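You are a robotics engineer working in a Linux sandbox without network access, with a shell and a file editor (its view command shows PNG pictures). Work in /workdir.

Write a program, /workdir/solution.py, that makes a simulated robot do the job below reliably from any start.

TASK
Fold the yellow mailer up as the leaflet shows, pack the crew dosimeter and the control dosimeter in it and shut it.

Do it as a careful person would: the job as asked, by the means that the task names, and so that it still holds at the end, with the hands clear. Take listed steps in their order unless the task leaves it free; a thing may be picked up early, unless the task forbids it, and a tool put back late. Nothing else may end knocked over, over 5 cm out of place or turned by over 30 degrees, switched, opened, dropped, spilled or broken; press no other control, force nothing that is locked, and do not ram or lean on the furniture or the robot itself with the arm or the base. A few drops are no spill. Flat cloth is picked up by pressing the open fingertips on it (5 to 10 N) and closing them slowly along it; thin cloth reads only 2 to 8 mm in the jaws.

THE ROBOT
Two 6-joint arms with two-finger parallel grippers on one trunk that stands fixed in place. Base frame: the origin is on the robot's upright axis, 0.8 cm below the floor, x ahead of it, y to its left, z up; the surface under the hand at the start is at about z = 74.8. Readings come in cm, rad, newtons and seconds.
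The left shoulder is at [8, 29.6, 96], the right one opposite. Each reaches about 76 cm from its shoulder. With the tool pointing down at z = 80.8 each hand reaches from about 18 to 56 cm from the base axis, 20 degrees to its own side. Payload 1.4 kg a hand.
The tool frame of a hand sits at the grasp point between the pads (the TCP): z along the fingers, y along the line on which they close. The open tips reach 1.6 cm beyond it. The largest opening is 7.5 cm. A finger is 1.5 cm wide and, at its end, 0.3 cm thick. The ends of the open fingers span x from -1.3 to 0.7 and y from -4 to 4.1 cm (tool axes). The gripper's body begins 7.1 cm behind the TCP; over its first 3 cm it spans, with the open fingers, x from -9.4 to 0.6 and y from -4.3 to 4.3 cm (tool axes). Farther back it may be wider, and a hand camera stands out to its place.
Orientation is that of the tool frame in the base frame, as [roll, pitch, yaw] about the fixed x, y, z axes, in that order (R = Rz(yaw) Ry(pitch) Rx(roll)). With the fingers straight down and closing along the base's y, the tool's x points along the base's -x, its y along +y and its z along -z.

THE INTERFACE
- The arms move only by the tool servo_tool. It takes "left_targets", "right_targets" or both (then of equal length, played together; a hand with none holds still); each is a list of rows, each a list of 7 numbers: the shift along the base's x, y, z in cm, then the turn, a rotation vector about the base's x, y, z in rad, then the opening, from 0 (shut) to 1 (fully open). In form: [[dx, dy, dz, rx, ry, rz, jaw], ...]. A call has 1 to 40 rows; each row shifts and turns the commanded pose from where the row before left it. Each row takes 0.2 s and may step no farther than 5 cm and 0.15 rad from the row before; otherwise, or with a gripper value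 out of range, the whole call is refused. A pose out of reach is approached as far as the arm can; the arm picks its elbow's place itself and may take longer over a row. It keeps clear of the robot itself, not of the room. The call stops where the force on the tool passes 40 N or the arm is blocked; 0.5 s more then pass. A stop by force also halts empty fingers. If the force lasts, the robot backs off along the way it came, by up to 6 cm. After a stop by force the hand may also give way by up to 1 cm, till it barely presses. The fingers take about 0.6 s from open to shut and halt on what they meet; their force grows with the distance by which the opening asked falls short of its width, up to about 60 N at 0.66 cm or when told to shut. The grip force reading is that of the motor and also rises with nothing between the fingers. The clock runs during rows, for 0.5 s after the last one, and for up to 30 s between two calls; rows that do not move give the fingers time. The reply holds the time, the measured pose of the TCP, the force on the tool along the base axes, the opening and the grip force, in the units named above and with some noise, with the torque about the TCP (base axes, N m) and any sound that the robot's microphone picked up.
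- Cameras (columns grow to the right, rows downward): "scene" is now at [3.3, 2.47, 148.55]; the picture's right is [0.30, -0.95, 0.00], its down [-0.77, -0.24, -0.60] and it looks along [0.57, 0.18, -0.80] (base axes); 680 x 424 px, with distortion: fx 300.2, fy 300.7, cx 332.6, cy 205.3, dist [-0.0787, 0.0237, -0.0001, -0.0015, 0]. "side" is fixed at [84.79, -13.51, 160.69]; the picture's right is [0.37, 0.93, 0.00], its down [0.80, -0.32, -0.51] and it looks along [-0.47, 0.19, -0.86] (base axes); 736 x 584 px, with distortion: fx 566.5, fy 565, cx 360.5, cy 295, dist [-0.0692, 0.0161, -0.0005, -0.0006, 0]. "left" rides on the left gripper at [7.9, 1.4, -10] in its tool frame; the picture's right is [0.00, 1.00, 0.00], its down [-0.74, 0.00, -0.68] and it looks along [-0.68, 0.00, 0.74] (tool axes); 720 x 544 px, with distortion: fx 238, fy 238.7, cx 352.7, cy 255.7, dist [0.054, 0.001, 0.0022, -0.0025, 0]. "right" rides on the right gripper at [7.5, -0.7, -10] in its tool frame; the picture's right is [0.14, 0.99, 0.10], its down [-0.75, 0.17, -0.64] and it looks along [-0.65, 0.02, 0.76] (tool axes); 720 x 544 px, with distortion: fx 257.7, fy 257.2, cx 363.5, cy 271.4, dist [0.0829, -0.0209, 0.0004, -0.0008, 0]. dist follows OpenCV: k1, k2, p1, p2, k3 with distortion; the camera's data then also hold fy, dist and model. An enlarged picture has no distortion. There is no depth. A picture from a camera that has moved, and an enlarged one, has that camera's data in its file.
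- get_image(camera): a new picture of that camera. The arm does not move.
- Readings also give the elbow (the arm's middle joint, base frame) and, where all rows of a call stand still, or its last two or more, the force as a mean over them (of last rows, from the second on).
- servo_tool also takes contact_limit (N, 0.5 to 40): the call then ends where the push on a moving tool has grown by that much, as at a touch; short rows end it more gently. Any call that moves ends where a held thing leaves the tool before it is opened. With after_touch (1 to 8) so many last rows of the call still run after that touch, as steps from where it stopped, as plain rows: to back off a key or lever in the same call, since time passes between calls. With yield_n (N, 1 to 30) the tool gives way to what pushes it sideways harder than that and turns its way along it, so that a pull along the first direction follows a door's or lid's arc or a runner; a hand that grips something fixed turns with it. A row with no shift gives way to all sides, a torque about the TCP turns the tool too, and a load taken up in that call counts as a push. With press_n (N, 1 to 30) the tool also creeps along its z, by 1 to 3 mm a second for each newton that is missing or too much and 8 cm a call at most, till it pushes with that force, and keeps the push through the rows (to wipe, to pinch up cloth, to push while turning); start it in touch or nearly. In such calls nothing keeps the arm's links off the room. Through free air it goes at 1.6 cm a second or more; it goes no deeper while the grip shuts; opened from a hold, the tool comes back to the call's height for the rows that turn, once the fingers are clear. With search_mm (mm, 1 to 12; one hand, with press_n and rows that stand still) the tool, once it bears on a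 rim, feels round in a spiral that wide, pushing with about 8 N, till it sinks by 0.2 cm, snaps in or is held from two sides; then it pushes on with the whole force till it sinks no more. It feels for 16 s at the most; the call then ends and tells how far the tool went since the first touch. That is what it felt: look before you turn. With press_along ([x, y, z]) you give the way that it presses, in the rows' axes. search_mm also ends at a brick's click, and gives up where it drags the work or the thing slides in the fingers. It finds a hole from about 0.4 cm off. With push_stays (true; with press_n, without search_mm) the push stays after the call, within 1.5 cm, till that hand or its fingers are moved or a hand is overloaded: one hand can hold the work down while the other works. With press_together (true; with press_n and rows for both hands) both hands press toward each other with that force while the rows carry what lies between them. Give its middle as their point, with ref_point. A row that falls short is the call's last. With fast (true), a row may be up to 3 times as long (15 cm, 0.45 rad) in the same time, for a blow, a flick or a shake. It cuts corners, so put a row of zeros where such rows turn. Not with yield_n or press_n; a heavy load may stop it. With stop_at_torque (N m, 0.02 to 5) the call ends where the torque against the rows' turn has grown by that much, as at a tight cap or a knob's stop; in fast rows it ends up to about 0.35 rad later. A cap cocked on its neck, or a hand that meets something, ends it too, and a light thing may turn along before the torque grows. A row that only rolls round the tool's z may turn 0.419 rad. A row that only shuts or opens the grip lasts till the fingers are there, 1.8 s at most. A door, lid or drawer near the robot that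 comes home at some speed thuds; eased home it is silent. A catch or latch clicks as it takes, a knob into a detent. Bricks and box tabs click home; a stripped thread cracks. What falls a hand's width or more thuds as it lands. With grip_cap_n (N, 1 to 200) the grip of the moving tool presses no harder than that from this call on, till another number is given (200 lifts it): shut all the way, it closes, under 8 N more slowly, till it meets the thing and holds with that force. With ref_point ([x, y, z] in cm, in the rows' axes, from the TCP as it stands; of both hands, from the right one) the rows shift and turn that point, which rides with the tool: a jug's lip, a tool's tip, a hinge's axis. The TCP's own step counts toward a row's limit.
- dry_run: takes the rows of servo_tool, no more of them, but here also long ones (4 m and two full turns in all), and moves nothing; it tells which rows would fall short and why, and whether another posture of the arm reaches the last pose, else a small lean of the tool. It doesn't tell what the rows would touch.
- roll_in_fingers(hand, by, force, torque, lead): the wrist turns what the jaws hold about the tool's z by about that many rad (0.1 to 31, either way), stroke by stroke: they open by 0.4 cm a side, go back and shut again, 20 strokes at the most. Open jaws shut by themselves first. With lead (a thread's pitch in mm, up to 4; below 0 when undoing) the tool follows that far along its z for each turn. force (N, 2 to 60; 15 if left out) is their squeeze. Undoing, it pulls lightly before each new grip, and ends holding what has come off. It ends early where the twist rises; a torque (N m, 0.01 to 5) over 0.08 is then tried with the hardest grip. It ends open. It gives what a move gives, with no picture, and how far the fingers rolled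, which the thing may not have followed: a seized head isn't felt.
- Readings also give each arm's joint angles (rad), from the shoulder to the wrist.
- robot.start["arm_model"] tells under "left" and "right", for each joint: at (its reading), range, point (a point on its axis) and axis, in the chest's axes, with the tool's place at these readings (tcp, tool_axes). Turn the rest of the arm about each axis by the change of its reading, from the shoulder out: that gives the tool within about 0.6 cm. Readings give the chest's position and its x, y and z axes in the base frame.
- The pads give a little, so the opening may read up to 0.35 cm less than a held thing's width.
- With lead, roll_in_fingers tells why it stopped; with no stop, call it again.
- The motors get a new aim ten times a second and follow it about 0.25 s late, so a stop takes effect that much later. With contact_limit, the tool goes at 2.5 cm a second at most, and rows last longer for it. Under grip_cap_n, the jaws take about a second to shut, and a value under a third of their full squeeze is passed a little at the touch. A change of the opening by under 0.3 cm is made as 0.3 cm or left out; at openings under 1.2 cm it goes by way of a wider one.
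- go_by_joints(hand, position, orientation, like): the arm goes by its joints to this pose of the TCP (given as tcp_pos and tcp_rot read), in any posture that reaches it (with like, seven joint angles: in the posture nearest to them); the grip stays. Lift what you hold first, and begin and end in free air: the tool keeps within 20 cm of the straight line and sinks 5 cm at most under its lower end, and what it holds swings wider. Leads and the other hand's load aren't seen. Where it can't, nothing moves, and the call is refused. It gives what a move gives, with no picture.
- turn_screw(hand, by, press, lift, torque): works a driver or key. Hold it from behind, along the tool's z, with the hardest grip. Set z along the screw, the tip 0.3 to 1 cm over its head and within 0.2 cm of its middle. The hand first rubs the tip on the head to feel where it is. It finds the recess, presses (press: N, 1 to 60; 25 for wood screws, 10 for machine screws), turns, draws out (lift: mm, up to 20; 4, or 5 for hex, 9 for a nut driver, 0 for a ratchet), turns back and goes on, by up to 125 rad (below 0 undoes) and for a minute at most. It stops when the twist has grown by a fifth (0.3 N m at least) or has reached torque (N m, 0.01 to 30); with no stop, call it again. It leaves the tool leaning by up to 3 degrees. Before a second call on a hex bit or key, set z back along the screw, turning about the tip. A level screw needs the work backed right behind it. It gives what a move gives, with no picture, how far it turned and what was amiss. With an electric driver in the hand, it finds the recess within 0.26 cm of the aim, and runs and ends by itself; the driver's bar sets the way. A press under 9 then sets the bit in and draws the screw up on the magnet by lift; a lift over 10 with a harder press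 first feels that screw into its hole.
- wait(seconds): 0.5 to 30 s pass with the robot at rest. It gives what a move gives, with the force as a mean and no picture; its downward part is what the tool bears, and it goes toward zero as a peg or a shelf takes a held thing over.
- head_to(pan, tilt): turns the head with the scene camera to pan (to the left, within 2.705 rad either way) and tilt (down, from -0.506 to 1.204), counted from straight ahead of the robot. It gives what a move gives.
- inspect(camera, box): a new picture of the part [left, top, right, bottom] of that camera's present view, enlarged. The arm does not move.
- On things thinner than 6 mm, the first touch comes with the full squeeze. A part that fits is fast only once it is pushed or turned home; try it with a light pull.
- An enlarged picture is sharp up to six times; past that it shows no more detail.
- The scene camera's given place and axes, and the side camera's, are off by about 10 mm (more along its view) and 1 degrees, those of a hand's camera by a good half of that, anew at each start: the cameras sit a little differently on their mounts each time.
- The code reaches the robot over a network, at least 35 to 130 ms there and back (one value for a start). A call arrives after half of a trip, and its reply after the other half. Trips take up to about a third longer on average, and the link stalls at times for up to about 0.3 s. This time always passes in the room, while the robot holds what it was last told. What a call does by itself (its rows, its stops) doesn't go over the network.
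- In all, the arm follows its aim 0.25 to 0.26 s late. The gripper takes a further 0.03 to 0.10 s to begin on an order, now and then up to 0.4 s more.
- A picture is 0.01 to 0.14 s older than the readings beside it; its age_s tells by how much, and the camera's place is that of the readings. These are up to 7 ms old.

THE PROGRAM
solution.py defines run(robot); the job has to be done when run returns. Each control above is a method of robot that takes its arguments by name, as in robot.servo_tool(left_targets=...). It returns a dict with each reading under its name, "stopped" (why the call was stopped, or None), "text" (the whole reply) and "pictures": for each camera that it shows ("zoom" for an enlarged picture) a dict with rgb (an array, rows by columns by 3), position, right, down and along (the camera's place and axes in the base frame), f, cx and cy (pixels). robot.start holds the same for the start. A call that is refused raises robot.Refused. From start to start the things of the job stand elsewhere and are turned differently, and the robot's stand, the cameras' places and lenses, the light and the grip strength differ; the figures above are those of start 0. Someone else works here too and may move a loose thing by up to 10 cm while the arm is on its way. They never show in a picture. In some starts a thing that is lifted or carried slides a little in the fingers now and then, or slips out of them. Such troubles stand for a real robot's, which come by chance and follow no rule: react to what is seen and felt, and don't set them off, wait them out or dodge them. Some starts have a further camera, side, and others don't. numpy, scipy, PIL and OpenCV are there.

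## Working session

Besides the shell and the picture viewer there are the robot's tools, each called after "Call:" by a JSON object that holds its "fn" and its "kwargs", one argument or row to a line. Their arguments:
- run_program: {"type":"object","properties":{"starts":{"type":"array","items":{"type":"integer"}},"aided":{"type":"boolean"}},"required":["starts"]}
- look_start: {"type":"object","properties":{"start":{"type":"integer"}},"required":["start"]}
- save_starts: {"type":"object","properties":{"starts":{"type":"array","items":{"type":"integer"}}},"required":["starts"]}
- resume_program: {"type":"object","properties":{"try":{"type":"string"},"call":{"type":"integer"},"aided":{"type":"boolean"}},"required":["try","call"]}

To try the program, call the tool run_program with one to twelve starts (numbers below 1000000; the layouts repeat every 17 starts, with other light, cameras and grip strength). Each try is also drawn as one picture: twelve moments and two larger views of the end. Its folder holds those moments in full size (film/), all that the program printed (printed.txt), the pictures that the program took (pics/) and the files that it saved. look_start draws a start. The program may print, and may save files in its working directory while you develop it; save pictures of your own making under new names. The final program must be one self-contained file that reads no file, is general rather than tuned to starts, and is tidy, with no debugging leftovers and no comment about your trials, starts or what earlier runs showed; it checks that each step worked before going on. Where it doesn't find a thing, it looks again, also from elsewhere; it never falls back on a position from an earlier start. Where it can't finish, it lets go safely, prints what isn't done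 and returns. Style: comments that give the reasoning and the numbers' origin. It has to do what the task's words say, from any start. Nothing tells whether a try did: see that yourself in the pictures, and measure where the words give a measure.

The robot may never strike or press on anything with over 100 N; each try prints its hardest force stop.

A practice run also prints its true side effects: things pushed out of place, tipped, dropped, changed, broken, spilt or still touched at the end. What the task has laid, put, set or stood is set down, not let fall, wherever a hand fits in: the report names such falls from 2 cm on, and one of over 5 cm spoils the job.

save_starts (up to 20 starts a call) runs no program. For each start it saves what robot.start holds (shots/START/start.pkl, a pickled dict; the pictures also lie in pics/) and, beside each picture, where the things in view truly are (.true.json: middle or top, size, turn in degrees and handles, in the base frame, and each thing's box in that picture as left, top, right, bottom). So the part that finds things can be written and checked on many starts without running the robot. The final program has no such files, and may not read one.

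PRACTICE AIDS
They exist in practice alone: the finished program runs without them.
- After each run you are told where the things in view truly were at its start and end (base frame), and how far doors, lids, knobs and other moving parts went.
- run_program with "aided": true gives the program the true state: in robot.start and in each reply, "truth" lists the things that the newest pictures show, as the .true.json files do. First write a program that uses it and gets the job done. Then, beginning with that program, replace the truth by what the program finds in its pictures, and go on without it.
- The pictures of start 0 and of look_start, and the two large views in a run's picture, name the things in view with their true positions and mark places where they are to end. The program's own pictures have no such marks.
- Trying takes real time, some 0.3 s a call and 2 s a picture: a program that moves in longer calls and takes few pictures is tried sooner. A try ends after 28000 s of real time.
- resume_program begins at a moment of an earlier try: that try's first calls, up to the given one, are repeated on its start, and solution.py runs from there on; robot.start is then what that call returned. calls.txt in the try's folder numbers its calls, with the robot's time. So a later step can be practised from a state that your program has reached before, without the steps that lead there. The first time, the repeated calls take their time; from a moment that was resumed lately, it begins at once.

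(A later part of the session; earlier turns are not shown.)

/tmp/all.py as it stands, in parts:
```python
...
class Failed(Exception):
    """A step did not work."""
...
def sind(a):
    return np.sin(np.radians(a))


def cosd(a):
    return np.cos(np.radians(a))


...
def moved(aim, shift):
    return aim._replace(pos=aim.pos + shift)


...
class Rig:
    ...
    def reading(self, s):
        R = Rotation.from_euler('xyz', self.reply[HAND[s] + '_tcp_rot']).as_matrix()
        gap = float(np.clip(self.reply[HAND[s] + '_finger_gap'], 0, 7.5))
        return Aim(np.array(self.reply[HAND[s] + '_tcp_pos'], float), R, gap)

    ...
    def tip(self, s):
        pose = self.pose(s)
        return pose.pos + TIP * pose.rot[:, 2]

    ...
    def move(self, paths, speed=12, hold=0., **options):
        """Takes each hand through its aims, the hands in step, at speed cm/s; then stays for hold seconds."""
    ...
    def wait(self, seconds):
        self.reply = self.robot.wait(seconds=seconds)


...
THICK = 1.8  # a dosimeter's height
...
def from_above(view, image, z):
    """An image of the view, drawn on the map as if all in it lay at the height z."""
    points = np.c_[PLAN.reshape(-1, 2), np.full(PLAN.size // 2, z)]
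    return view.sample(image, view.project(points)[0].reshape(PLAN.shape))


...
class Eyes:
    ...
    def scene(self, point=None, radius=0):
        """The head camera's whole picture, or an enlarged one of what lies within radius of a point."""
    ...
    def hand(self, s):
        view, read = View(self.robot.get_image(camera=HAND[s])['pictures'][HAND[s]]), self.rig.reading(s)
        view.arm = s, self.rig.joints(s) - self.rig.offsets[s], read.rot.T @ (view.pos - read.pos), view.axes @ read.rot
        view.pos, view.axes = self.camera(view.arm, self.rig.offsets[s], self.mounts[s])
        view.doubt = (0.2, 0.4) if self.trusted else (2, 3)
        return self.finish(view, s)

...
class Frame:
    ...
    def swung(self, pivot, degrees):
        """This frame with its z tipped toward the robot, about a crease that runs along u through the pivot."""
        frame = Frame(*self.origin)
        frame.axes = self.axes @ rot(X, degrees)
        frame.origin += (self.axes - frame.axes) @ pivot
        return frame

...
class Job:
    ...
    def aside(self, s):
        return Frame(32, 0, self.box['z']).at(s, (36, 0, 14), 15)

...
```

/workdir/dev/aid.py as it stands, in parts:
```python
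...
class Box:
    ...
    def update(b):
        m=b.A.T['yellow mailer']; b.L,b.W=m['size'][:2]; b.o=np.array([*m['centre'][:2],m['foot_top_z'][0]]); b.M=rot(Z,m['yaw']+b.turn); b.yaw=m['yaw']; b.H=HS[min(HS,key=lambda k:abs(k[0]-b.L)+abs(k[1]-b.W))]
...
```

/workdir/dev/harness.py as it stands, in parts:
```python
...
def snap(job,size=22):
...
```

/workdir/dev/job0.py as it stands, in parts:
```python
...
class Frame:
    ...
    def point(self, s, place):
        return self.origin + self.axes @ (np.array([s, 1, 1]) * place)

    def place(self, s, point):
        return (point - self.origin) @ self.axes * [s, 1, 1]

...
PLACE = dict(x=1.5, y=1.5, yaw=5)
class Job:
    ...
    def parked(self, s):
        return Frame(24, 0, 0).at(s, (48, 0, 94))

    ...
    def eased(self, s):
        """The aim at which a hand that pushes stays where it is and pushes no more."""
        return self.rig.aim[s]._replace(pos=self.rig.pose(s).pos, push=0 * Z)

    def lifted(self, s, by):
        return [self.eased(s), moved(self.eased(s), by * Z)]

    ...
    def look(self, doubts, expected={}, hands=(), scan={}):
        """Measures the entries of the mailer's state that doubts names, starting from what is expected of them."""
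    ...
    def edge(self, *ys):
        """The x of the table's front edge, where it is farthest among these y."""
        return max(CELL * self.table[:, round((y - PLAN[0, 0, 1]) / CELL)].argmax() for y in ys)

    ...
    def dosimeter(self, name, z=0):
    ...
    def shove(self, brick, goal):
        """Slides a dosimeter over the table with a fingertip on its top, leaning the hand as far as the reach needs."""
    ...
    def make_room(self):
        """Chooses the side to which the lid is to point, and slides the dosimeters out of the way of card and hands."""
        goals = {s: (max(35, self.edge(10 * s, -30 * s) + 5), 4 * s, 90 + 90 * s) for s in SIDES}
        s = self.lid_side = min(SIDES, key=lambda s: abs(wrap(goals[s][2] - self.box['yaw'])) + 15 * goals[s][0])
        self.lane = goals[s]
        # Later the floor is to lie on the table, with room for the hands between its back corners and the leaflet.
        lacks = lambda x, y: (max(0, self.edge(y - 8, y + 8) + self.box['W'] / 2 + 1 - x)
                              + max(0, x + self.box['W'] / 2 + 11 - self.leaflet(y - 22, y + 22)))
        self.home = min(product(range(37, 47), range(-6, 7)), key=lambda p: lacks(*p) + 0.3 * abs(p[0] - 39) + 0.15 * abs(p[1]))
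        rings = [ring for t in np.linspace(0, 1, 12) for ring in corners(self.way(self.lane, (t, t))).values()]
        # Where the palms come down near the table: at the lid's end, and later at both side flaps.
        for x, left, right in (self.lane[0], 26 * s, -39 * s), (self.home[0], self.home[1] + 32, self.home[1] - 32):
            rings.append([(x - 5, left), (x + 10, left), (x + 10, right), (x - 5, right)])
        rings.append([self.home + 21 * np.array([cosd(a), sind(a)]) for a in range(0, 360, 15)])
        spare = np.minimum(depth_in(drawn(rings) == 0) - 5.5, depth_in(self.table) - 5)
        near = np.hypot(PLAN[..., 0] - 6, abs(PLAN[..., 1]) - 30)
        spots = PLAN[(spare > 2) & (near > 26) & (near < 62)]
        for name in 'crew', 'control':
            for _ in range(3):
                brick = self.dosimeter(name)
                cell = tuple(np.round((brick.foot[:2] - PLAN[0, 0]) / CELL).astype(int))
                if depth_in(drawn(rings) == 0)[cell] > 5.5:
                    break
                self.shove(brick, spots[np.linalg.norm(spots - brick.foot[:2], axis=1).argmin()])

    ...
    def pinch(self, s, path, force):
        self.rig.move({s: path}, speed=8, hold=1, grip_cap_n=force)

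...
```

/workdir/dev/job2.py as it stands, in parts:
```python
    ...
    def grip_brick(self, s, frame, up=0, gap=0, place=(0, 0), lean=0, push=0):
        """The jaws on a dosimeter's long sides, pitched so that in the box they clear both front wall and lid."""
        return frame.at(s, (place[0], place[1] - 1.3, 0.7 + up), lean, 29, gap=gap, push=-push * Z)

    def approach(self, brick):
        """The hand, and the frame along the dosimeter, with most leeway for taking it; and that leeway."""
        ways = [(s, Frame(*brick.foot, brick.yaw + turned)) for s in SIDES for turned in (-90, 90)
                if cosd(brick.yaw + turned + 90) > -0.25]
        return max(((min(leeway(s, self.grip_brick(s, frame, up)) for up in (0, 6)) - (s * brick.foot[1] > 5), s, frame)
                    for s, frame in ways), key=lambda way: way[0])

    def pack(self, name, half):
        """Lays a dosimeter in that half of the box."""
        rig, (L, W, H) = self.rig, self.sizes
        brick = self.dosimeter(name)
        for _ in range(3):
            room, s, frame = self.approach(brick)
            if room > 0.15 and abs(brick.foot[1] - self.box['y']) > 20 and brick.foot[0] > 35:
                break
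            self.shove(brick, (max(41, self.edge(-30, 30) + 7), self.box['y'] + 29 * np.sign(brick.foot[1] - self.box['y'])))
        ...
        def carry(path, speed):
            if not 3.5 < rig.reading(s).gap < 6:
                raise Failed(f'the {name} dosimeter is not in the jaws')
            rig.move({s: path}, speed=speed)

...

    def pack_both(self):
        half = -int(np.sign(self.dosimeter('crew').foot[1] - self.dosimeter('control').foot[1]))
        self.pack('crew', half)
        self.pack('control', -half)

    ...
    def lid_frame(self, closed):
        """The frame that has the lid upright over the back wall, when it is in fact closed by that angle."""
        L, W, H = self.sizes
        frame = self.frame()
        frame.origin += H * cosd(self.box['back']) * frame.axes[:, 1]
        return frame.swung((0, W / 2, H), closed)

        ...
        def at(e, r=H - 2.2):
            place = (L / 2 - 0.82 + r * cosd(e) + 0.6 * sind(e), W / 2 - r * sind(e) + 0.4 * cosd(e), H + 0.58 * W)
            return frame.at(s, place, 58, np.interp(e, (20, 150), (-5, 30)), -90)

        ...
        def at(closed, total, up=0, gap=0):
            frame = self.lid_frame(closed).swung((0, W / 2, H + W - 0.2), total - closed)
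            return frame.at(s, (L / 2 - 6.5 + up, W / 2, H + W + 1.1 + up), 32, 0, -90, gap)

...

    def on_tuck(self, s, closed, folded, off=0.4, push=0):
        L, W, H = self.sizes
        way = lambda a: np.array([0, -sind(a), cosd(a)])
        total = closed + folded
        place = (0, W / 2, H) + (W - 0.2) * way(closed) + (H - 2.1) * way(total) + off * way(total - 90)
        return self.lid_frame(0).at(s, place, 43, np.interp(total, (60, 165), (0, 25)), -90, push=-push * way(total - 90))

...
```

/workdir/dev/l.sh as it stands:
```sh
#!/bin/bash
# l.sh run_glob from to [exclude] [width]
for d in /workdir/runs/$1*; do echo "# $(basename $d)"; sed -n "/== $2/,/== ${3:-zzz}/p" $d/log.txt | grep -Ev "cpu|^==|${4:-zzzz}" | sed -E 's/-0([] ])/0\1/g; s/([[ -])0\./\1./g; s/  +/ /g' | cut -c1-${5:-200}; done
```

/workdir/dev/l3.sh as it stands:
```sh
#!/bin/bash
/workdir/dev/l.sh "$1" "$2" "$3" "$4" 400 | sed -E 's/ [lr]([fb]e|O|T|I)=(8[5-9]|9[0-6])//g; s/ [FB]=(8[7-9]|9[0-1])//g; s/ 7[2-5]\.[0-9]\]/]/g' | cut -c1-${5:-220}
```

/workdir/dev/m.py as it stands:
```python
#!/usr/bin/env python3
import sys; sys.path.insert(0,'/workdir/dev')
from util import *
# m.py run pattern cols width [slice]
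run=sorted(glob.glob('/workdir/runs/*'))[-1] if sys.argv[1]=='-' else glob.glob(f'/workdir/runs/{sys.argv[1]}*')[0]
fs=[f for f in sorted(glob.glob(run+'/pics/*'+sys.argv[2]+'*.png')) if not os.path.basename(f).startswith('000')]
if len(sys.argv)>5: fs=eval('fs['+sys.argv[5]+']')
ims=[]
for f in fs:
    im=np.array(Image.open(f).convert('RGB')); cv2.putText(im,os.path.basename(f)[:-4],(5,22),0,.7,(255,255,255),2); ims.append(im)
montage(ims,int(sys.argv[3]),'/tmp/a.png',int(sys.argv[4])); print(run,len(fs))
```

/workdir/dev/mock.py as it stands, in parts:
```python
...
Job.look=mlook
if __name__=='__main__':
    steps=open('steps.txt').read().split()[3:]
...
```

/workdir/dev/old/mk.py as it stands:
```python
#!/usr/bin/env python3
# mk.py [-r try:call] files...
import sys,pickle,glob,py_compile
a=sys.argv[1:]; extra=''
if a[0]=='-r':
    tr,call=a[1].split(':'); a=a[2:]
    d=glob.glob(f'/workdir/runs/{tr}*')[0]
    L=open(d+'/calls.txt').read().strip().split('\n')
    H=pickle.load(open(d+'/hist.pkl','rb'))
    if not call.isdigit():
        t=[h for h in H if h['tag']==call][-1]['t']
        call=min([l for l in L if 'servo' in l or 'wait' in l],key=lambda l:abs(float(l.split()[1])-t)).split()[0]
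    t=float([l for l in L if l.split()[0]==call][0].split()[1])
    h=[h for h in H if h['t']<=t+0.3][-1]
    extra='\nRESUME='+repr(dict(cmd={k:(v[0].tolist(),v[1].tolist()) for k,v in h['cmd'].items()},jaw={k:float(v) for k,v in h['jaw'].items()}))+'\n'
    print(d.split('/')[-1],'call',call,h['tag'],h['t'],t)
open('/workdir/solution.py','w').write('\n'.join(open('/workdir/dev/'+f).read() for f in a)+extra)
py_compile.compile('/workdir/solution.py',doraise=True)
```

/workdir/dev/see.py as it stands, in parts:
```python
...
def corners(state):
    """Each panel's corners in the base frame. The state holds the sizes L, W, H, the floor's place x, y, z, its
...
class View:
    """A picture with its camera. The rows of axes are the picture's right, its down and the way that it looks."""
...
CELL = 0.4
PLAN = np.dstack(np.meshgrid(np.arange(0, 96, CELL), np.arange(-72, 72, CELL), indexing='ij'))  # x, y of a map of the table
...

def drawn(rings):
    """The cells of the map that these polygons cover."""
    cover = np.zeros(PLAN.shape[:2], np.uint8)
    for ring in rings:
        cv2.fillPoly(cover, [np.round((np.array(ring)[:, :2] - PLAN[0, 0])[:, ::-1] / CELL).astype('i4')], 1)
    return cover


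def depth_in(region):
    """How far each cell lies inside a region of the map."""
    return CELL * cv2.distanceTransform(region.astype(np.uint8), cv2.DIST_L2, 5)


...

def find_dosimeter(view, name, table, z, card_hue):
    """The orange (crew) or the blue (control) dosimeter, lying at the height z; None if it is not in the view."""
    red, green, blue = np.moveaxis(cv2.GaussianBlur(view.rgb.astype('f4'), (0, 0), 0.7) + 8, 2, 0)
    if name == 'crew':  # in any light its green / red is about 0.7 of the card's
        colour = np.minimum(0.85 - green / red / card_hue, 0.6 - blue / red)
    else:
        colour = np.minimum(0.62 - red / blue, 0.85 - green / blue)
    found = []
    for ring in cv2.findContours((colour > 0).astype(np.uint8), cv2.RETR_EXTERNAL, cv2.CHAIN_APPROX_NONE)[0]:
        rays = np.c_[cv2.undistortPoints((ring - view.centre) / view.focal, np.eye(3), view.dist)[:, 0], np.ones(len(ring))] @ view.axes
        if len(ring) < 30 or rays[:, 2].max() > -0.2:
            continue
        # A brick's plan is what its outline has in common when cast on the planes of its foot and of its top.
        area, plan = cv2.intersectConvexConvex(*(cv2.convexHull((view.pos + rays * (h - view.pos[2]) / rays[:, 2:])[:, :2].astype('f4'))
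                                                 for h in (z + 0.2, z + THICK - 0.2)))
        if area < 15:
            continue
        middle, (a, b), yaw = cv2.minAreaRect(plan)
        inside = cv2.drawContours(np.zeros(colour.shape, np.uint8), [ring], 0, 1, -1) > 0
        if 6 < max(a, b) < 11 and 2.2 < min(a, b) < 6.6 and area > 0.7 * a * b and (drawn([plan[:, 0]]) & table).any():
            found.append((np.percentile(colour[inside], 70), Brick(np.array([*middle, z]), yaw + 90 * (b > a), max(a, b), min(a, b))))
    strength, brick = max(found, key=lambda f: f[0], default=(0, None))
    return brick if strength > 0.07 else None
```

```bash
cd /workdir/dev && python3 - <<'E'
s=open('job2.py').read()
a=s.index("    def pack(self, name, half):"); b=s.index("    def pack_both(self):")
new='''    def carry(self, name, brick, half):
        """Takes a dosimeter into that half of the box; ends early where it has been moved, or slips from the jaws."""
        rig, (L, W, H) = self.rig, self.sizes
        _, s, frame = self.approach(brick)
        holds = lambda: 3.5 < rig.reading(s).gap < 6
        rig.move({s: self.grip_brick(s, frame, 6, 7.5)}, speed=15, hold=0.4)
        near = find_dosimeter(self.eyes.hand(s), name, self.table, self.box['z'], self.hue)
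        if near and np.linalg.norm(near.foot - brick.foot) < 2 and abs(sind(near.yaw - brick.yaw)) < 0.2:
            frame.origin = near.foot
            rig.move({s: [self.grip_brick(s, frame, up, 7.5) for up in (3.5, 0)]}, speed=6)
            self.pinch(s, [self.grip_brick(s, frame)], 20)
        width, up = rig.reading(s).gap, frame.place(s, rig.tip(s))[2] - 0.7
        inside = lambda z, v=0, gap=0: self.grip_brick(s, self.frame(), up + z, gap, (s * half * (width / 2 + 0.55), v), -7 * s * half)
        beside = lambda z: self.grip_brick(s, self.frame(), z, place=(L / 2 + 9, 0))
        if holds():  # low over the table, so that it would not fall far
            rig.move({s: [self.grip_brick(s, frame, 1.8), beside(1.8)]}, speed=10, hold=0.2)
        if holds():
            self.look(PLACE)
            rig.move({s: [beside(H + 2.8), inside(H + 2.8)]}, speed=10)
            if holds():
                rig.move({s: [inside(0.8), inside(0.45, 0.3)]}, speed=5)
                free = self.eased(s)._replace(gap=width + 0.9)
                rig.move({s: free}, hold=0.4)
                rig.move({s: [moved(free, 2.5 * Z), inside(H, -2, 2)]}, speed=10)
            rig.move({s: beside(H + 2)})
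        rig.move({s: self.lifted(s, 2) + [self.parked(s)]}, speed=15, hold=0.2)

    def pack(self, name, half):
        for _ in range(8):
            box = self.look(dict(PLACE, lid=8, tuck=8))
            brick = self.dosimeter(name)
            if drawn([corners(box)['floor']])[cell(brick.foot)]:
                return
            side = brick.foot[1] - box['y']
            if self.approach(brick)[0] > 0.15 and abs(side) > 20 and brick.foot[0] > 35:
                self.carry(name, brick, half)
            else:
                self.shove(brick, (max(41, self.edge(-30, 30) + 7), box['y'] + 29 * np.sign(side)))
        raise Failed(f'the {name} dosimeter does not get into the box')

'''
open('job2.py','w').write(s[:a]+new+s[b:])
s=open('see.py').read()
s=s.replace('''def drawn(rings):''','''def cell(point):
    return tuple(np.clip(np.round((point[:2] - PLAN[0, 0]) / CELL), 0, np.array(PLAN.shape[:2]) - 1).astype(int))


def drawn(rings):''')
open('see.py','w').write(s)
s=open('job0.py').read()
s=s.replace('''                cell = tuple(np.round((brick.foot[:2] - PLAN[0, 0]) / CELL).astype(int))
                if depth_in(drawn(rings) == 0)[cell] > 5.5:''','''                if depth_in(drawn(rings) == 0)[cell(brick.foot)] > 5.5:''')
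open('job0.py','w').write(s)
E
cat lib.py util.py; python3 - <<'E'
import sys; sys.path.insert(0,'/workdir/dev')
import os; os.chdir('/workdir/dev')
from lib import *
import pickle
Ls=pickle.load(open('/workdir/runs/060_start17/looks.pkl','rb'))
C=pickle.load(open('/workdir/runs/060_start17/check.pkl','rb')); st=list(C.values())[0][1]['job']
def mkview(d):
    v=View.__new__(View); vars(v).update(d); v.rgb=cv2.imdecode(d['rgb'],-1); v.hidden=cv2.imdecode(d['hidden'],-1)
    red, green, blue = np.moveaxis(cv2.GaussianBlur(v.rgb.astype('f4'), (0, 0), 0.8), 2, 0)
    v.yellow = (np.minimum(red, green) - blue) / (np.minimum(red, green) + 15)
    return v
for l in Ls:
    v=mkview(l['views'][0]); print(l['tag'],[find_dosimeter(v,n,st['table'],st['box']['z'],st['hue']) for n in('crew','control')])
from PIL import Image
Image.fromarray(mkview(Ls[1]['views'][0]).rgb).save('/tmp/a.png')
E
```

```text
import glob as _g, os as _o, sys
sys.path.insert(0,'/workdir/dev')
from util import *
open('/tmp/all.py','w').write('\n'.join(open('/workdir/dev/'+_f).read() for _f in ['core.py','see.py','eyes.py']+sorted(_o.path.basename(f) for f in _g.glob('/workdir/dev/job[0-8].py'))))
exec(compile(open('/tmp/all.py').read(),'/tmp/all.py','exec'))
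np.set_printoptions(precision=2,suppress=True,linewidth=200)
import numpy as np, json, glob, cv2, pickle, sys, os
from PIL import Image
def loadpic(f):
    d=json.load(open(f.replace('.png','.json')))
    for k in ('position','right','down','along','dist'):
        if k in d: d[k]=np.array(d[k],float)
    d['rgb']=np.array(Image.open(f).convert('RGB')); return d
def proj(c,P):
    d=np.atleast_2d(P)-c['position']; z=d@c['along']; x=d@c['right']/z; y=d@c['down']/z
    k1,k2,p1,p2,k3=c.get('dist',np.zeros(5)); r2=x*x+y*y; g=1+k1*r2+k2*r2**2+k3*r2**3
    return np.c_[c['cx']+c['f']*(x*g+2*p1*x*y+p2*(r2+2*x*x)),c['cy']+c.get('fy',c['f'])*(y*g+p1*(r2+2*y*y)+2*p2*x*y)]
def montage(ims,cols,out,w=None):
    w=w or max(i.shape[1] for i in ims)
    ims=[cv2.resize(i,(w,int(i.shape[0]*w/i.shape[1])),interpolation=cv2.INTER_AREA) for i in ims]
    rows=[]
    for a in range(0,len(ims),cols):
        h=max(i.shape[0] for i in ims[a:a+cols]); R=np.zeros((h,w*cols,3),np.uint8)
        for k,i in enumerate(ims[a:a+cols]): R[:i.shape[0],k*w:k*w+w]=i
        rows.append(R)
    Image.fromarray(np.vstack(rows)).save(out)
pack:34 [Brick(foot=array([39.64,  3.12, 74.87]), yaw=1.4801411628723145, length=8.078932762145996, width=4.632030963897705), Brick(foot=array([ 56.37, -22.28,  74.87]), yaw=29.093219757080078, length=7.6660075187683105, width=4.278890609741211)]
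pack:34 [None, Brick(foot=array([39.76, -2.06, 74.87]), yaw=0.5461122393608093, length=7.316762924194336, width=4.376661777496338)]
take_lid:4 [Brick(foot=array([39.26,  3.61, 74.87]), yaw=178.9767074584961, length=7.811130046844482, width=4.711401462554932), Brick(foot=array([39.05, -2.07, 74.87]), yaw=0.725593090057373, length=7.276492118835449, width=4.378495216369629)]
fold_wing:13 [Brick(foot=array([39.09,  3.51, 74.87]), yaw=177.0254669189453, length=7.839828968048096, width=4.727986812591553), Brick(foot=array([38.8 , -2.2 , 74.87]), yaw=179.9891815185547, length=7.254060745239258, width=4.36704683303833)]
take_lid:4 [Brick(foot=array([39.23,  3.57, 74.87]), yaw=177.71942901611328, length=7.853499889373779, width=4.68169641494751), Brick(foot=array([38.93, -2.1 , 74.87]), yaw=179.9893569946289, length=7.32484769821167, width=4.405139446258545)]
fold_wing:13 [Brick(foot=array([39.  ,  3.72, 74.87]), yaw=177.888671875, length=7.845147609710693, width=4.679920673370361), Brick(foot=array([38.82, -1.96, 74.87]), yaw=0.225225567817688, length=7.316171646118164, width=4.375773906707764)]
tip_lid:5 [None, Brick(foot=array([39.09, -1.67, 74.87]), yaw=0.9045730829238892, length=7.226476669311523, width=4.412911891937256)]
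tuck_in:18 [None, None]
```

View /tmp/a.png

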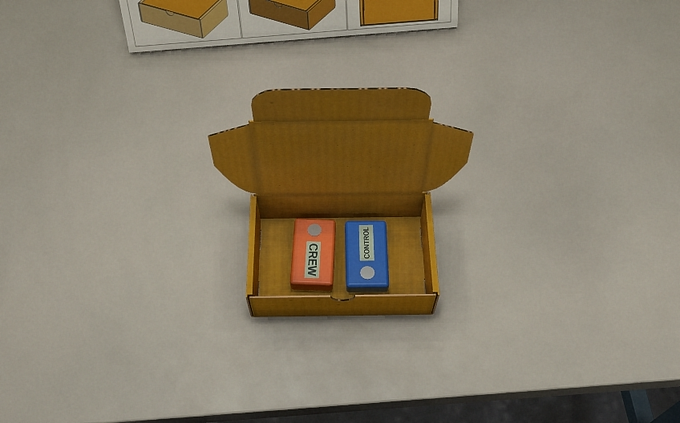

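```bash
cd /workdir/dev && python3 - <<'E'
s=open('see.py').read()
a=s.index("def find_dosimeter"); b=s.index("    found = []\n    for ring in cv2.findContours")
s=s[:a]+'''def tint(view, name, card_hue):
    """Above 0 where a pixel has the colour of the orange (crew) or the blue (control) dosimeter."""
    red, green, blue = np.moveaxis(cv2.GaussianBlur(view.rgb.astype('f4'), (0, 0), 0.7) + 8, 2, 0)
    if name == 'crew':  # in any light its green / red is about 0.7 of the card's
        return np.minimum(0.85 - green / red / card_hue, 0.6 - blue / red)
    return np.minimum(0.62 - red / blue, 0.85 - green / blue)


def find_dosimeter(view, name, table, z, card_hue):
    """That dosimeter, lying on the table at the height z; None if it is not in the view."""
    colour = tint(view, name, card_hue)
'''+s[b:]
open('see.py','w').write(s)
E
cat >> lib.py <<'E'
def mkview(d):
    v=View.__new__(View); vars(v).update(d); v.rgb=cv2.imdecode(d['rgb'],-1); v.hidden=cv2.imdecode(d['hidden'],-1)
    red, green, blue = np.moveaxis(cv2.GaussianBlur(v.rgb.astype('f4'), (0, 0), 0.8), 2, 0)
    v.yellow = (np.minimum(red, green) - blue) / (np.minimum(red, green) + 15)
    return v
E
cat t_dos.py; ls /workdir/shots | tr '\n' ' '; python3 - <<'E'
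from lib import *
for f in sorted(glob.glob('/workdir/shots/*/start.pkl'),key=lambda f:int(f.split('/')[-2])):
    d=os.path.dirname(f); st=pickle.load(open(f,'rb')); v=View(st['pictures']['scene'])
    T=json.load(open(glob.glob(d+'/pics/*scene.true.json')[0])); T=T if isinstance(T,list) else T['things']
    out=[]
    for n in ('crew dosimeter','yellow mailer lid'):
        t=[t for t in T if t['name']==n]
        if not t: out.append(None); continue
        b=np.array(t[0]['box']).astype(int); P=v.rgb[b[1]:b[3],b[0]:b[2]].reshape(-1,3).astype(float)+8
        if not len(P): out.append(None); continue
        k=np.argsort(P[:,1]/P[:,0] if n[0]=='c' else P[:,2]/P[:,0])[:len(P)//5]; r,g,bl=np.median(P[k],0); out.append((round(g/r,2),round(bl/g,2)))
    print(d.split('/')[-1],*[o and tuple(map(float,o)) for o in out],end=' | ')
E
```

```text
from lib import *
src=open('see.py').read(); src=src[src.index('def find_dosimeter'):].replace("        inside = cv2","        print('     ',name,np.round(middle),np.round([a,b],1),round(cv2.contourArea(flat)/np.prod(sides),2)) if 4<max(a,b)<14 and middle[0]<74 else 0\n        inside = cv2").replace("    return brick if","    print('      strength',round(strength,2))\n    return brick if")
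exec(src)
for d in sorted(glob.glob('/workdir/runs/015*[0137]')+glob.glob('/workdir/runs/052*[51]')):
    f=[f for f in sorted(glob.glob(d+'/pics/*scene.png')) if '/000' not in f][0]
    v=View(loadpic(f)); v.doubt=(.01,.01); z=74.5
    doubts = dict(x=3, y=3, yaw=6, L=1.5, W=1, H=0.5)
    box = max((fit([v], g, doubts, (10, 8, 5, 3, 2))[0] for g in find_blank(v, z)), key=lambda st: sum(v.support(st).values())[0])
    top=from_above(v,v.rgb,z); c=np.median(top[footprint(box)>0],0)+8; print(d,c)
    for n in('crew','control'): find_dosimeter(v,n,z,c[1]/c[0])
0 1 10 11 12 13 14 15 16 2 3 4 5 6 7 8 9 0 (0.54, 0.68) (0.74, 0.4) | 1 (0.58, 0.56) (0.84, 0.36) | 2 (0.51, 0.56) None | 3 (0.62, 0.48) None | 4 (0.58, 0.53) (0.82, 0.34) | 5 (0.62, 0.56) None | 6 (0.61, 0.45) None | 7 (0.58, 0.55) (0.81, 0.39) | 8 (0.62, 0.41) None | 9 (0.58, 0.22) None | 10 (0.57, 0.57) (0.8, 0.38) | 11 (0.59, 0.52) (0.81, 0.34) | 12 (0.53, 0.48) None | 13 (0.64, 0.62) None | 14 (0.62, 0.49) (0.81, 0.34) | 15 (0.58, 0.45) (0.79, 0.29) | 16 (0.55, 0.6) None | 
```

```bash
cd /workdir/dev && python3 - <<'E'
s=open('job2.py').read()
s=s.replace('''            brick = self.dosimeter(name)
            if drawn([corners(box)['floor']])[cell(brick.foot)]:
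                return
''','''            strong = from_above(self.views[0], tint(self.views[0], name, self.hue), box['z'] + THICK) > 0.12
            if (strong & drawn([corners(box)['floor']])).sum() * CELL ** 2 > 10:  # a quarter of its top
                return
            brick = self.dosimeter(name)
''')
open('job2.py','w').write(s)
E
python3 - <<'E'
from lib import *
for r in ('059_start17','060_start17','054_start25'):
    Ls=pickle.load(open(f'/workdir/runs/{r}/looks.pkl','rb'))
    C=pickle.load(open(f'/workdir/runs/{r}/check.pkl','rb')); st=list(C.values())[-1][1]['job']
    for l in Ls[-8:]:
        v=mkview(l['views'][0]); box=l['after']
        print(l['tag'],[[round(float(((from_above(v,tint(v,n,st['hue']),box['z']+THICK)>t)&drawn([corners(box)['floor']])).sum()*CELL**2)) for t in (.05,.08,.12,.16,.2)] for n in('crew','control')])
E
python3 mk.py -r 059_start17:end pack_both..
```

```text
lean_lid:7 [[0, 0, 0, 0, 0], [0, 0, 0, 0, 0]]
raise_side:12 [[0, 0, 0, 0, 0], [0, 0, 0, 0, 0]]
roll_side:28 [[3, 0, 0, 0, 0], [0, 0, 0, 0, 0]]
pack:34 [[35, 28, 24, 18, 3], [0, 0, 0, 0, 0]]
pack:34 [[40, 30, 25, 22, 4], [0, 0, 0, 0, 0]]
pack:34 [[35, 28, 24, 15, 3], [0, 0, 0, 0, 0]]
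pack:34 [[34, 31, 25, 15, 2], [26, 26, 24, 22, 20]]
take_lid:4 [[31, 26, 24, 18, 4], [25, 24, 24, 22, 19]]
fold_wing:13 [[31, 27, 24, 17, 4], [21, 21, 19, 19, 18]]
take_lid:4 [[31, 28, 24, 14, 2], [25, 25, 24, 23, 18]]
fold_wing:13 [[32, 27, 22, 12, 2], [24, 23, 21, 20, 19]]
tip_lid:5 [[45, 38, 31, 25, 19], [24, 24, 23, 21, 17]]
tuck_in:18 [[11, 10, 8, 6, 4], [4, 4, 3, 3, 3]]Traceback (most recent call last):
  File "<stdin>", line 3, in <module>
FileNotFoundError: [Errno 2] No such file or directory: '/workdir/runs/054_start25/looks.pkl'
Traceback (most recent call last):
  File "/workdir/dev/mk.py", line 18, in <module>
    d=glob.glob(f'/workdir/runs/{run}*')[0]; C=pickle.load(open(d+'/check.pkl','rb')); t,st=C[at or steps[0]]
                                                                                            ~^^^^^^^^^^^^^^^^
KeyError: 'end'
```

```bash
cd /workdir/dev && sed -i 's/THICK) > 0.12/THICK) > 0.1/' job2.py && python3 mk.py -r 059_start17 pack_both..
```

```text
059_start17 call 226 454.9 454.9
```

Call:
{"fn": "resume_program", "kwargs": {
  "try": "059_start17",
  "call": 226,
  "aided": true
}}

```text
start 17: the program ran to its end; ended at 736 s after 135 calls; force stops 0; side effects: none; picture: runs/065_start17/film.png
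truly, at the start (base frame, cm): yellow mailer middle [38.9, 10.6, 74.9], turned -24.0 degrees; crew dosimeter middle [29.8, 34.0, 75.7], turned -125.0 degrees; yellow mailer inside top [39.1, 11.0, 75.0], turned -24.0 degrees; control dosimeter middle [36.5, -17.2, 75.7], turned 42.0 degrees; yellow mailer front wall middle [35.5, 3.0, 74.9], turned to 0.0 degrees (shut 90.0, open 0.0); yellow mailer left front ear middle [24.8, 7.9, 74.9], turned to -0.0 degrees (shut 90.0, open 0.0); yellow mailer left back ear middle [31.5, 22.9, 74.9], turned to 0.0 degrees (shut 90.0, open 0.0); yellow mailer left lid wing middle [36.2, 30.3, 74.9], turned to 0.0 degrees (shut 90.0, open 0.0); yellow mailer left outer wall middle [28.0, 15.5, 74.9], turned to -0.0 degrees (shut 90.0, open 0.0); yellow mailer left wall top middle [25.5, 16.6, 74.9], turned to 0.0 degrees (shut 90.0, open 0.0); yellow mailer right front ear middle [46.3, -1.7, 74.9], turned to -0.0 degrees (shut 90.0, open 0.0); yellow mailer left inner wall middle [23.1, 17.7, 74.9], turned to 0.0 degrees (shut 90.0, open 0.0); yellow mailer back wall middle [42.3, 18.3, 74.9], turned to -0.0 degrees (shut 90.0, open 0.0); yellow mailer lid middle [45.7, 25.8, 74.9], turned to -0.0 degrees (shut 90.0, open 0.0); yellow mailer right outer wall middle [49.8, 5.8, 74.9], turned to 0.0 degrees (shut 90.0, open 0.0); yellow mailer tuck flap middle [48.9, 33.1, 74.9], turned to -0.0 degrees (shut 90.0, open 0.0)
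truly, at the end (base frame, cm): yellow mailer middle [36.3, 1.3, 74.9], turned -72.0 degrees; crew dosimeter middle [34.9, 3.8, 75.9], turned -163.0 degrees; yellow mailer inside top [36.7, 1.5, 75.0], turned -72.0 degrees; control dosimeter middle [36.6, -1.7, 75.9], turned 18.0 degrees; yellow mailer left lid wing middle [33.4, 9.5, 81.7], turned to 87.5 degrees (shut 90.0, open 0.0); yellow mailer left wall top middle [33.5, 10.1, 79.8], turned to 87.9 degrees (shut 90.0, open 0.0); yellow mailer left outer wall middle [33.4, 10.3, 77.4], turned to 89.5 degrees (shut 90.0, open 0.0); yellow mailer left inner wall middle [33.6, 9.9, 77.4], turned to 91.9 degrees (shut 90.0, open 0.0); yellow mailer right lid wing middle [38.7, -6.9, 81.7], turned to 89.2 degrees (shut 90.0, open 0.0); yellow mailer right wall top middle [39.1, -7.4, 79.8], turned to 86.9 degrees (shut 90.0, open 0.0); yellow mailer right outer wall middle [39.1, -7.7, 77.4], turned to 89.5 degrees (shut 90.0, open 0.0); yellow mailer right inner wall middle [39.0, -7.2, 77.4], turned to 93.1 degrees (shut 90.0, open 0.0); yellow mailer lid middle [37.2, 1.6, 83.0], turned to 54.5 degrees (shut 90.0, open 0.0); yellow mailer tuck flap middle [30.7, -0.4, 85.4], turned to 56.5 degrees (shut 90.0, open 0.0); yellow mailer back wall middle [41.8, 3.1, 77.3], turned to 91.4 degrees (shut 90.0, open 0.0); yellow mailer front wall middle [30.7, -0.4, 77.3], turned to 90.7 degrees (shut 90.0, open 0.0)
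truly, parts that move: yellow mailer front wall turns from 90 (shut) to 0 (open) degrees: 0 at the start, 0 to 90.7 on the way, 90.7 at the end; yellow mailer left front ear turns from 90 (shut) to 0 (open) degrees: -0 at the start, -0 to 89.5 on the way, 89.5 at the end; yellow mailer left back ear turns from 90 (shut) to 0 (open) degrees: 0 at the start, 0 to 89.5 on the way, 89.5 at the end; yellow mailer left lid wing turns from 90 (shut) to 0 (open) degrees: 0 at the start, 0 to 147.1 on the way, 87.5 at the end; yellow mailer left outer wall turns from 90 (shut) to 0 (open) degrees: -0 at the start, -0 to 89.5 on the way, 89.5 at the end; yellow mailer left wall top turns from 90 (shut) to 0 (open) degrees: 0 at the start, 0 to 88.2 on the way, 87.9 at the end; yellow mailer right front ear turns from 90 (shut) to 0 (open) degrees: -0 at the start, -0 to 89.5 on the way, 89.5 at the end; yellow mailer left inner wall turns from 90 (shut) to 0 (open) degrees: 0 at the start, 0 to 92.1 on the way, 91.9 at the end
DONE [36.3 1.3 74.9] -72/0 F=91 B=91 lid=54 tuck=56 lO=90 lT=88 lI=92 lW=88 rO=90 rT=87 rI=93 rW=89
```

```bash
cd /workdir/dev && ./l3.sh 065 'take_front(-1-0' zzz | sed -E 's/ [lr]W=(8[5-9]|9[0-6])//g'; python3 m.py 065 zoom 3 450 -9:
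```

```text
# 065_start17
642 take_front:4 l e[.0 .0 .2] F[0 -1 0] g5.0 :: [39.8 1.0] -89/0 lid=2
646 pinch:1 l e[-.1 .0 .1] F[-1 0 1] g0.15 :: [39.6 1.1] -88/0 lid=2
647 take_front:8 l e[-.1 .1 .1] F[-1 0 0] g0.15 :: [39.7 .7] -88/0 lid=2
 LOOK take_front:9 [219 241] [39.0 .1] -89/0 B=86 lid=9 TRUE [39.7 .7] -88/0 lid=2 tuck=4
653 crease_tuck:9 r e[-.0 -.2 -.1] F[-1 -1 0] g5.03 :: [39.7 .7] -88/0 lid=2 tuck=4
655 pinch:1 r e[-.0 -.1 -.1] F[0 0 2] g0.11 :: [39.7 .7] -88/0 lid=2 tuck=8
660 crease_tuck:11 r e[.0 -.1 .1] F[-1 1 1] g0.1 :: [39.8 .7] -88/0 B=85 lid=-38 tuck=117
664 crease_tuck:13 r e[.4 -.1 .5] F[1 1 2] g0.1 :: [39.7 .7] -88/0 lid=13 tuck=55
670 crease_tuck:14 r e[-.1 -.4 -.1] F[1 2 1] :: [39.7 .7] -88/0 lid=2 tuck=60
 LOOK crease_tuck:15 [236 257] [38.9 .1] -89/0 B=86 lid=10 tuck=60 TRUE [39.7 .7] -88/0 lid=2 tuck=60
677 let_go:2 l e[-.0 -.1 .0] F[0 0 0] :: [39.7 .7] -89/0 lid=2 tuck=60
682 tuck_in:4 r e[-.3 -.4 -.1] F[-2 -1 -1] :: [39.7 .7] -89/0 lid=2 tuck=60
684 tuck_in:6 r e[-.6 -.6 -.7] F[2 0 2] :: [39.7 .7] -89/0 lid=10 tuck=65
685 tuck_in:6 r e[-.2 -.6 -.5] F[1 0 2] :: [39.7 .7] -89/0 B=92 lid=23 tuck=74
686 tuck_in:6 r e[-.2 -.6 -.4] F[1 0 3] :: [39.7 .7] -89/0 B=92 lid=39 tuck=80
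687 tuck_in:6 r e[-.0 -.4 -.2] F[-1 0 1] :: [40.1 .8] -89/0 B=92 lid=54 tuck=80
692 tuck_in:7 l e[-.1 .3 -.4] F[3 -2 0] :: [40.1 .8] -89/0 B=92 lid=54 tuck=79
693 tuck_in:8 l e[.2 .1 -.2] F[2 -1 0] :: [40.1 .8] -89/0 B=92 lid=54 tuck=79
694 tuck_in:10 r e[.2 -.5 .3] F[-2 0 3] l e[.1 .1 -.2] F[4 0 1] :: [40.1 .8] -89/0 B=92 lid=55 tuck=100
695 tuck_in:10 r e[.7 -.2 .8] F[-1 0 1] l e[.1 .1 -.2] F[2 1 0] :: [40.1 .9] -89/0 B=92 lid=42 tuck=114
696 tuck_in:10 r e[1.3 -.1 1.2] F[-1 0 1] l e[.1 .1 -.2] F[3 0 0] :: [40.1 .9] -88/0 B=92 lid=35 tuck=96
697 tuck_in:10 r e[1.4 -.1 1.2] F[1 -1 0] l e[.1 .1 -.2] F[2 0 1] :: [40.1 .8] -88/0 B=92 lid=35 tuck=85
698 tuck_in:10 r e[1.6 .0 1.3] F[0 0 1] l e[.1 .1 -.2] F[2 0 0] :: [40.1 .8] -88/0 B=92 lid=36 tuck=79
702 tuck_in:13 l e[3.0 -.4 2.3] F[2 0 2] :: [37.8 1.1] -78/0 lid=30 tuck=101
708 tuck_in:15 r e[-.1 -.3 -.1] F[-2 1 0] :: [37.7 1.2] -77/0 lid=40 tuck=64
710 tuck_in:16 l e[.9 .1 .5] F[-1 1 6] :: [37.2 1.5] -76/0 B=92 lid=86 tuck=56
734 tuck_in:18 l e[-.1 -.3 .2] F[-1 0 -1] :: [36.3 1.3] -72/0 lid=54 tuck=56
 LOOK tuck_in:19 [280 382] [35.4 .9] 107/0 B=86 lid=89 tuck=92 TRUE [36.3 1.3] -72/0 lid=54 tuck=56
/workdir/runs/065_start17 9
```

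View /tmp/a.png

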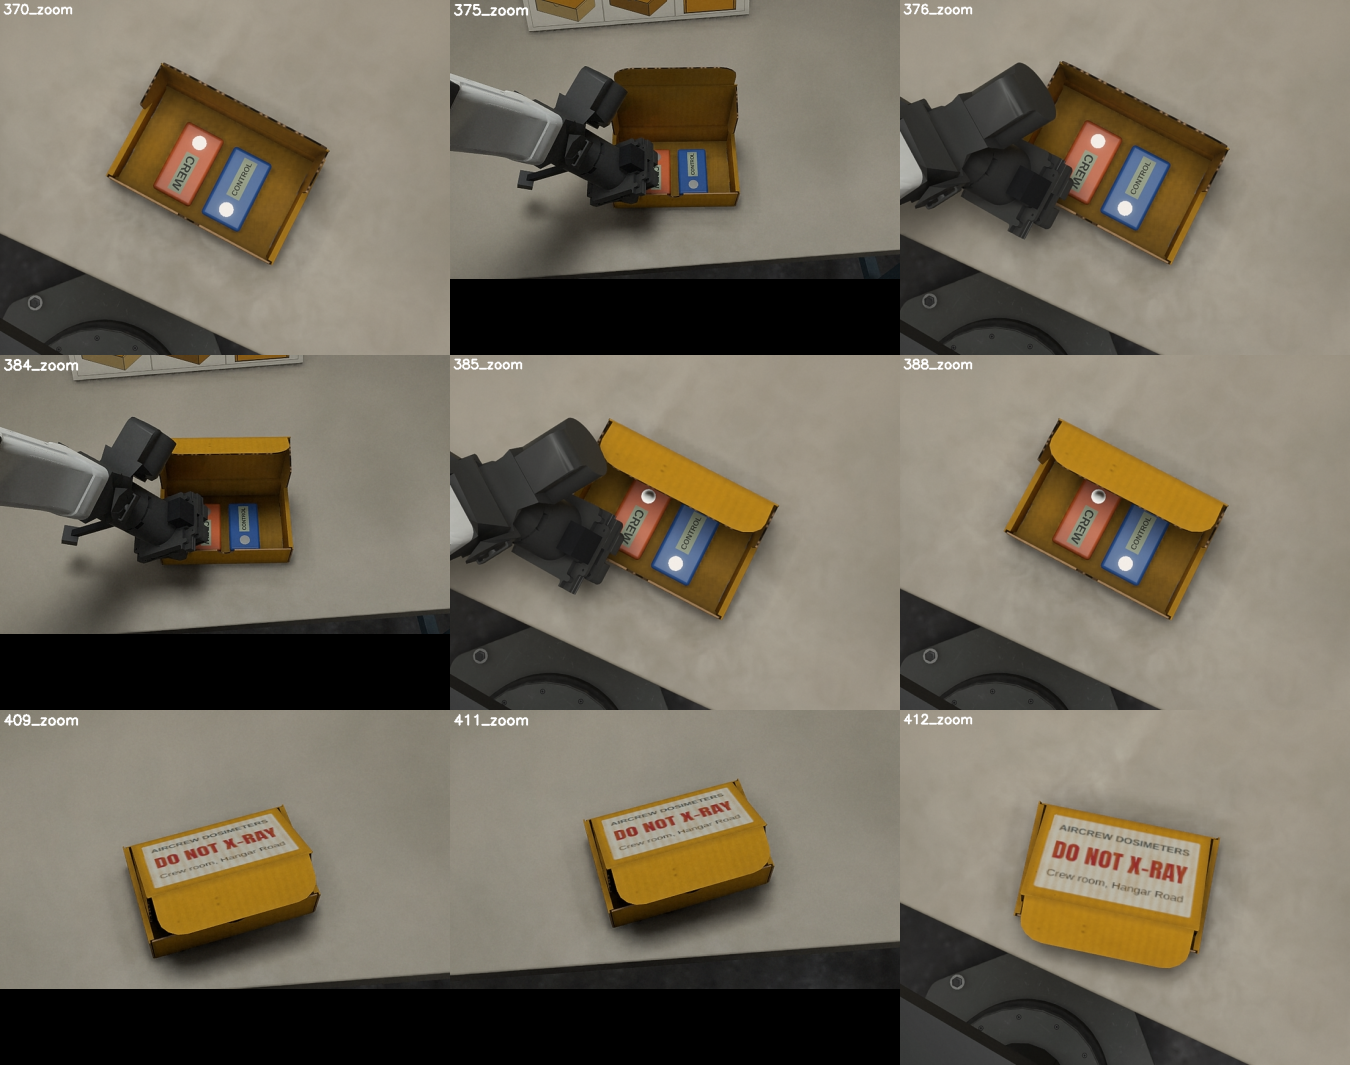

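```bash
cd /workdir/dev
python3 - <<'E'
s=open('job2.py').read()
a=s.index("    def on_tuck(")
new='''    def astride(self, s, closed, folded, push=(0, 0, 0), off=0):
        """The jaws astride the tuck flap's crease, one fingertip on the flap and the other on or over the lid."""
        L, W, H = self.sizes
        way = lambda a: np.array([0, -sind(a), cosd(a)])
        crease = (0, W / 2, H) + (W - 0.2) * way(closed)
        on_flap = crease + 2.6 * way(closed + folded) + (0.1 + off) * way(closed + folded - 90) + 0.3 * Z
        _, v, z = crease - 3.2 * way(closed) + (0.1 + off) * way(closed - 90) + 0.3 * Z - on_flap
        pitch = max(-5, np.degrees(np.arctan2(z, v)))
        gap = min(np.hypot(v, z), 5.2)
        frame = self.lid_frame(0).swung(on_flap, pitch)
        return frame.at(s, on_flap + gap / 2 * Y, 36, 0, -90, gap)._replace(push=self.frame().axes @ push)

    def tuck_in(self, s):
        rig, (L, W, H) = self.rig, self.sizes
        stop = lambda out, behind, up, push=0: self.lid_frame(0).at(-s, (out - 0.5, W / 2 + 0.4 + behind, H - 1.6 + up), 42, 0, -90, push=-push * Y)
        clearing = lambda by: np.degrees(np.arccos((H - 0.55 + by) / (W - 0.2)))
        start = self.astride(s, self.closed, self.box['tuck'], off=2)
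        rig.move({s: [moved(start, Z - 12 * s * Y), start]})
        for closed, folded in zip(np.linspace(self.closed, clearing(3), 4), (62, 70, 76, 80)):
            rig.move({s: self.astride(s, closed, folded, -Z)}, speed=6)
        rig.move({-s: [stop(14, 3, 3), stop(0, 3, 0), stop(0, 1.5, 0)]})
        rig.move({-s: stop(0, 0, 0)}, speed=4)
        for by, total in (2.3, 150), (1.6, 168), (1, 184), (0, 186), (-1.1, 184):
            rig.move({s: self.astride(s, clearing(by), total - clearing(by), (0, 2.5, -1.5)), -s: stop(0, 0, 0, 2.5)}, speed=4)
        snap(self)
        for by, folded in (-1.4, 60), (-2, 30), (-3, 15):
            rig.move({s: self.astride(s, clearing(by), folded, -2 * Z), -s: stop(0, 0.3, 0)}, speed=4)
        rig.move({s: self.astride(s, 90, 0, -6 * Z)}, speed=3)
        snap(self)
        rig.wait(15)
        rig.move({s: self.lifted(s, 4) + [self.aside(s)], -s: [stop(0, 2, 0), stop(2, 2, 4), self.aside(-s)]}, speed=6, hold=0.2)
        self.look(dict(PLACE, lid=10), dict(lid=90, tuck=92))
'''
open('job2.py','w').write(s[:a]+new)
s=open('mock.py').read()
s=s.replace("if __name__","snap=lambda j:0\nimport lib; lib.snap=snap\nif __name__")
open('mock.py','w').write(s)
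E
python3 mock.py; python3 mk.py -r 065_start17 'tuck_in(1)'
```

```text
raise_back:12 0.04 (((15.6, 12.7, 5.7), 75, 41, 44), 1, array([0.58, 0.85, 0.68, 1.49, 1.4 , 0.59]))
raise_back:14 0.06 (((15.6, 12.7, 5.7), 75, 41, 44), 1, array([0.57, 0.83, 0.72, 1.48, 1.39, 0.58]))
fold_walls:17 0.1 (((18.4, 11.8, 5.8), 75, 35, 37), -1, array([0.71, 1.17, 0.92, 1.44, 1.99, 0.79]))
tuck_in:5 -1 (((15.6, 12.7, 5.7), 73, 41, 44), 1, None)
tuck_in:7 -1 (((15.6, 12.7, 5.7), 73, 41, 44), 1, None)
065_start17 call 339 678.0 678.0
```

```bash
cd /workdir/dev && sed -i 's/on_flap + gap \/ 2 \* Y, 36, 0, -90, gap)/on_flap + gap \/ 2 * Y, np.interp(closed, (15, 50), (48, 36)), 0, -90, gap)/' job2.py && python3 mock.py; python3 mk.py -r 065_start17 'tuck_in(1)'
```

```text
raise_back:12 0.04 (((15.6, 12.7, 5.7), 75, 41, 44), 1, array([0.58, 0.85, 0.68, 1.49, 1.4 , 0.59]))
raise_back:14 0.06 (((15.6, 12.7, 5.7), 75, 41, 44), 1, array([0.57, 0.83, 0.72, 1.48, 1.39, 0.58]))
fold_walls:17 0.1 (((18.4, 11.8, 5.8), 75, 35, 37), -1, array([0.71, 1.17, 0.92, 1.44, 1.99, 0.79]))
tuck_in:5 -1 (((15.6, 12.7, 5.7), 73, 41, 44), 1, None)
tuck_in:7 -1 (((15.6, 12.7, 5.7), 75, 41, 44), 1, None)
065_start17 call 339 678.0 678.0
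```

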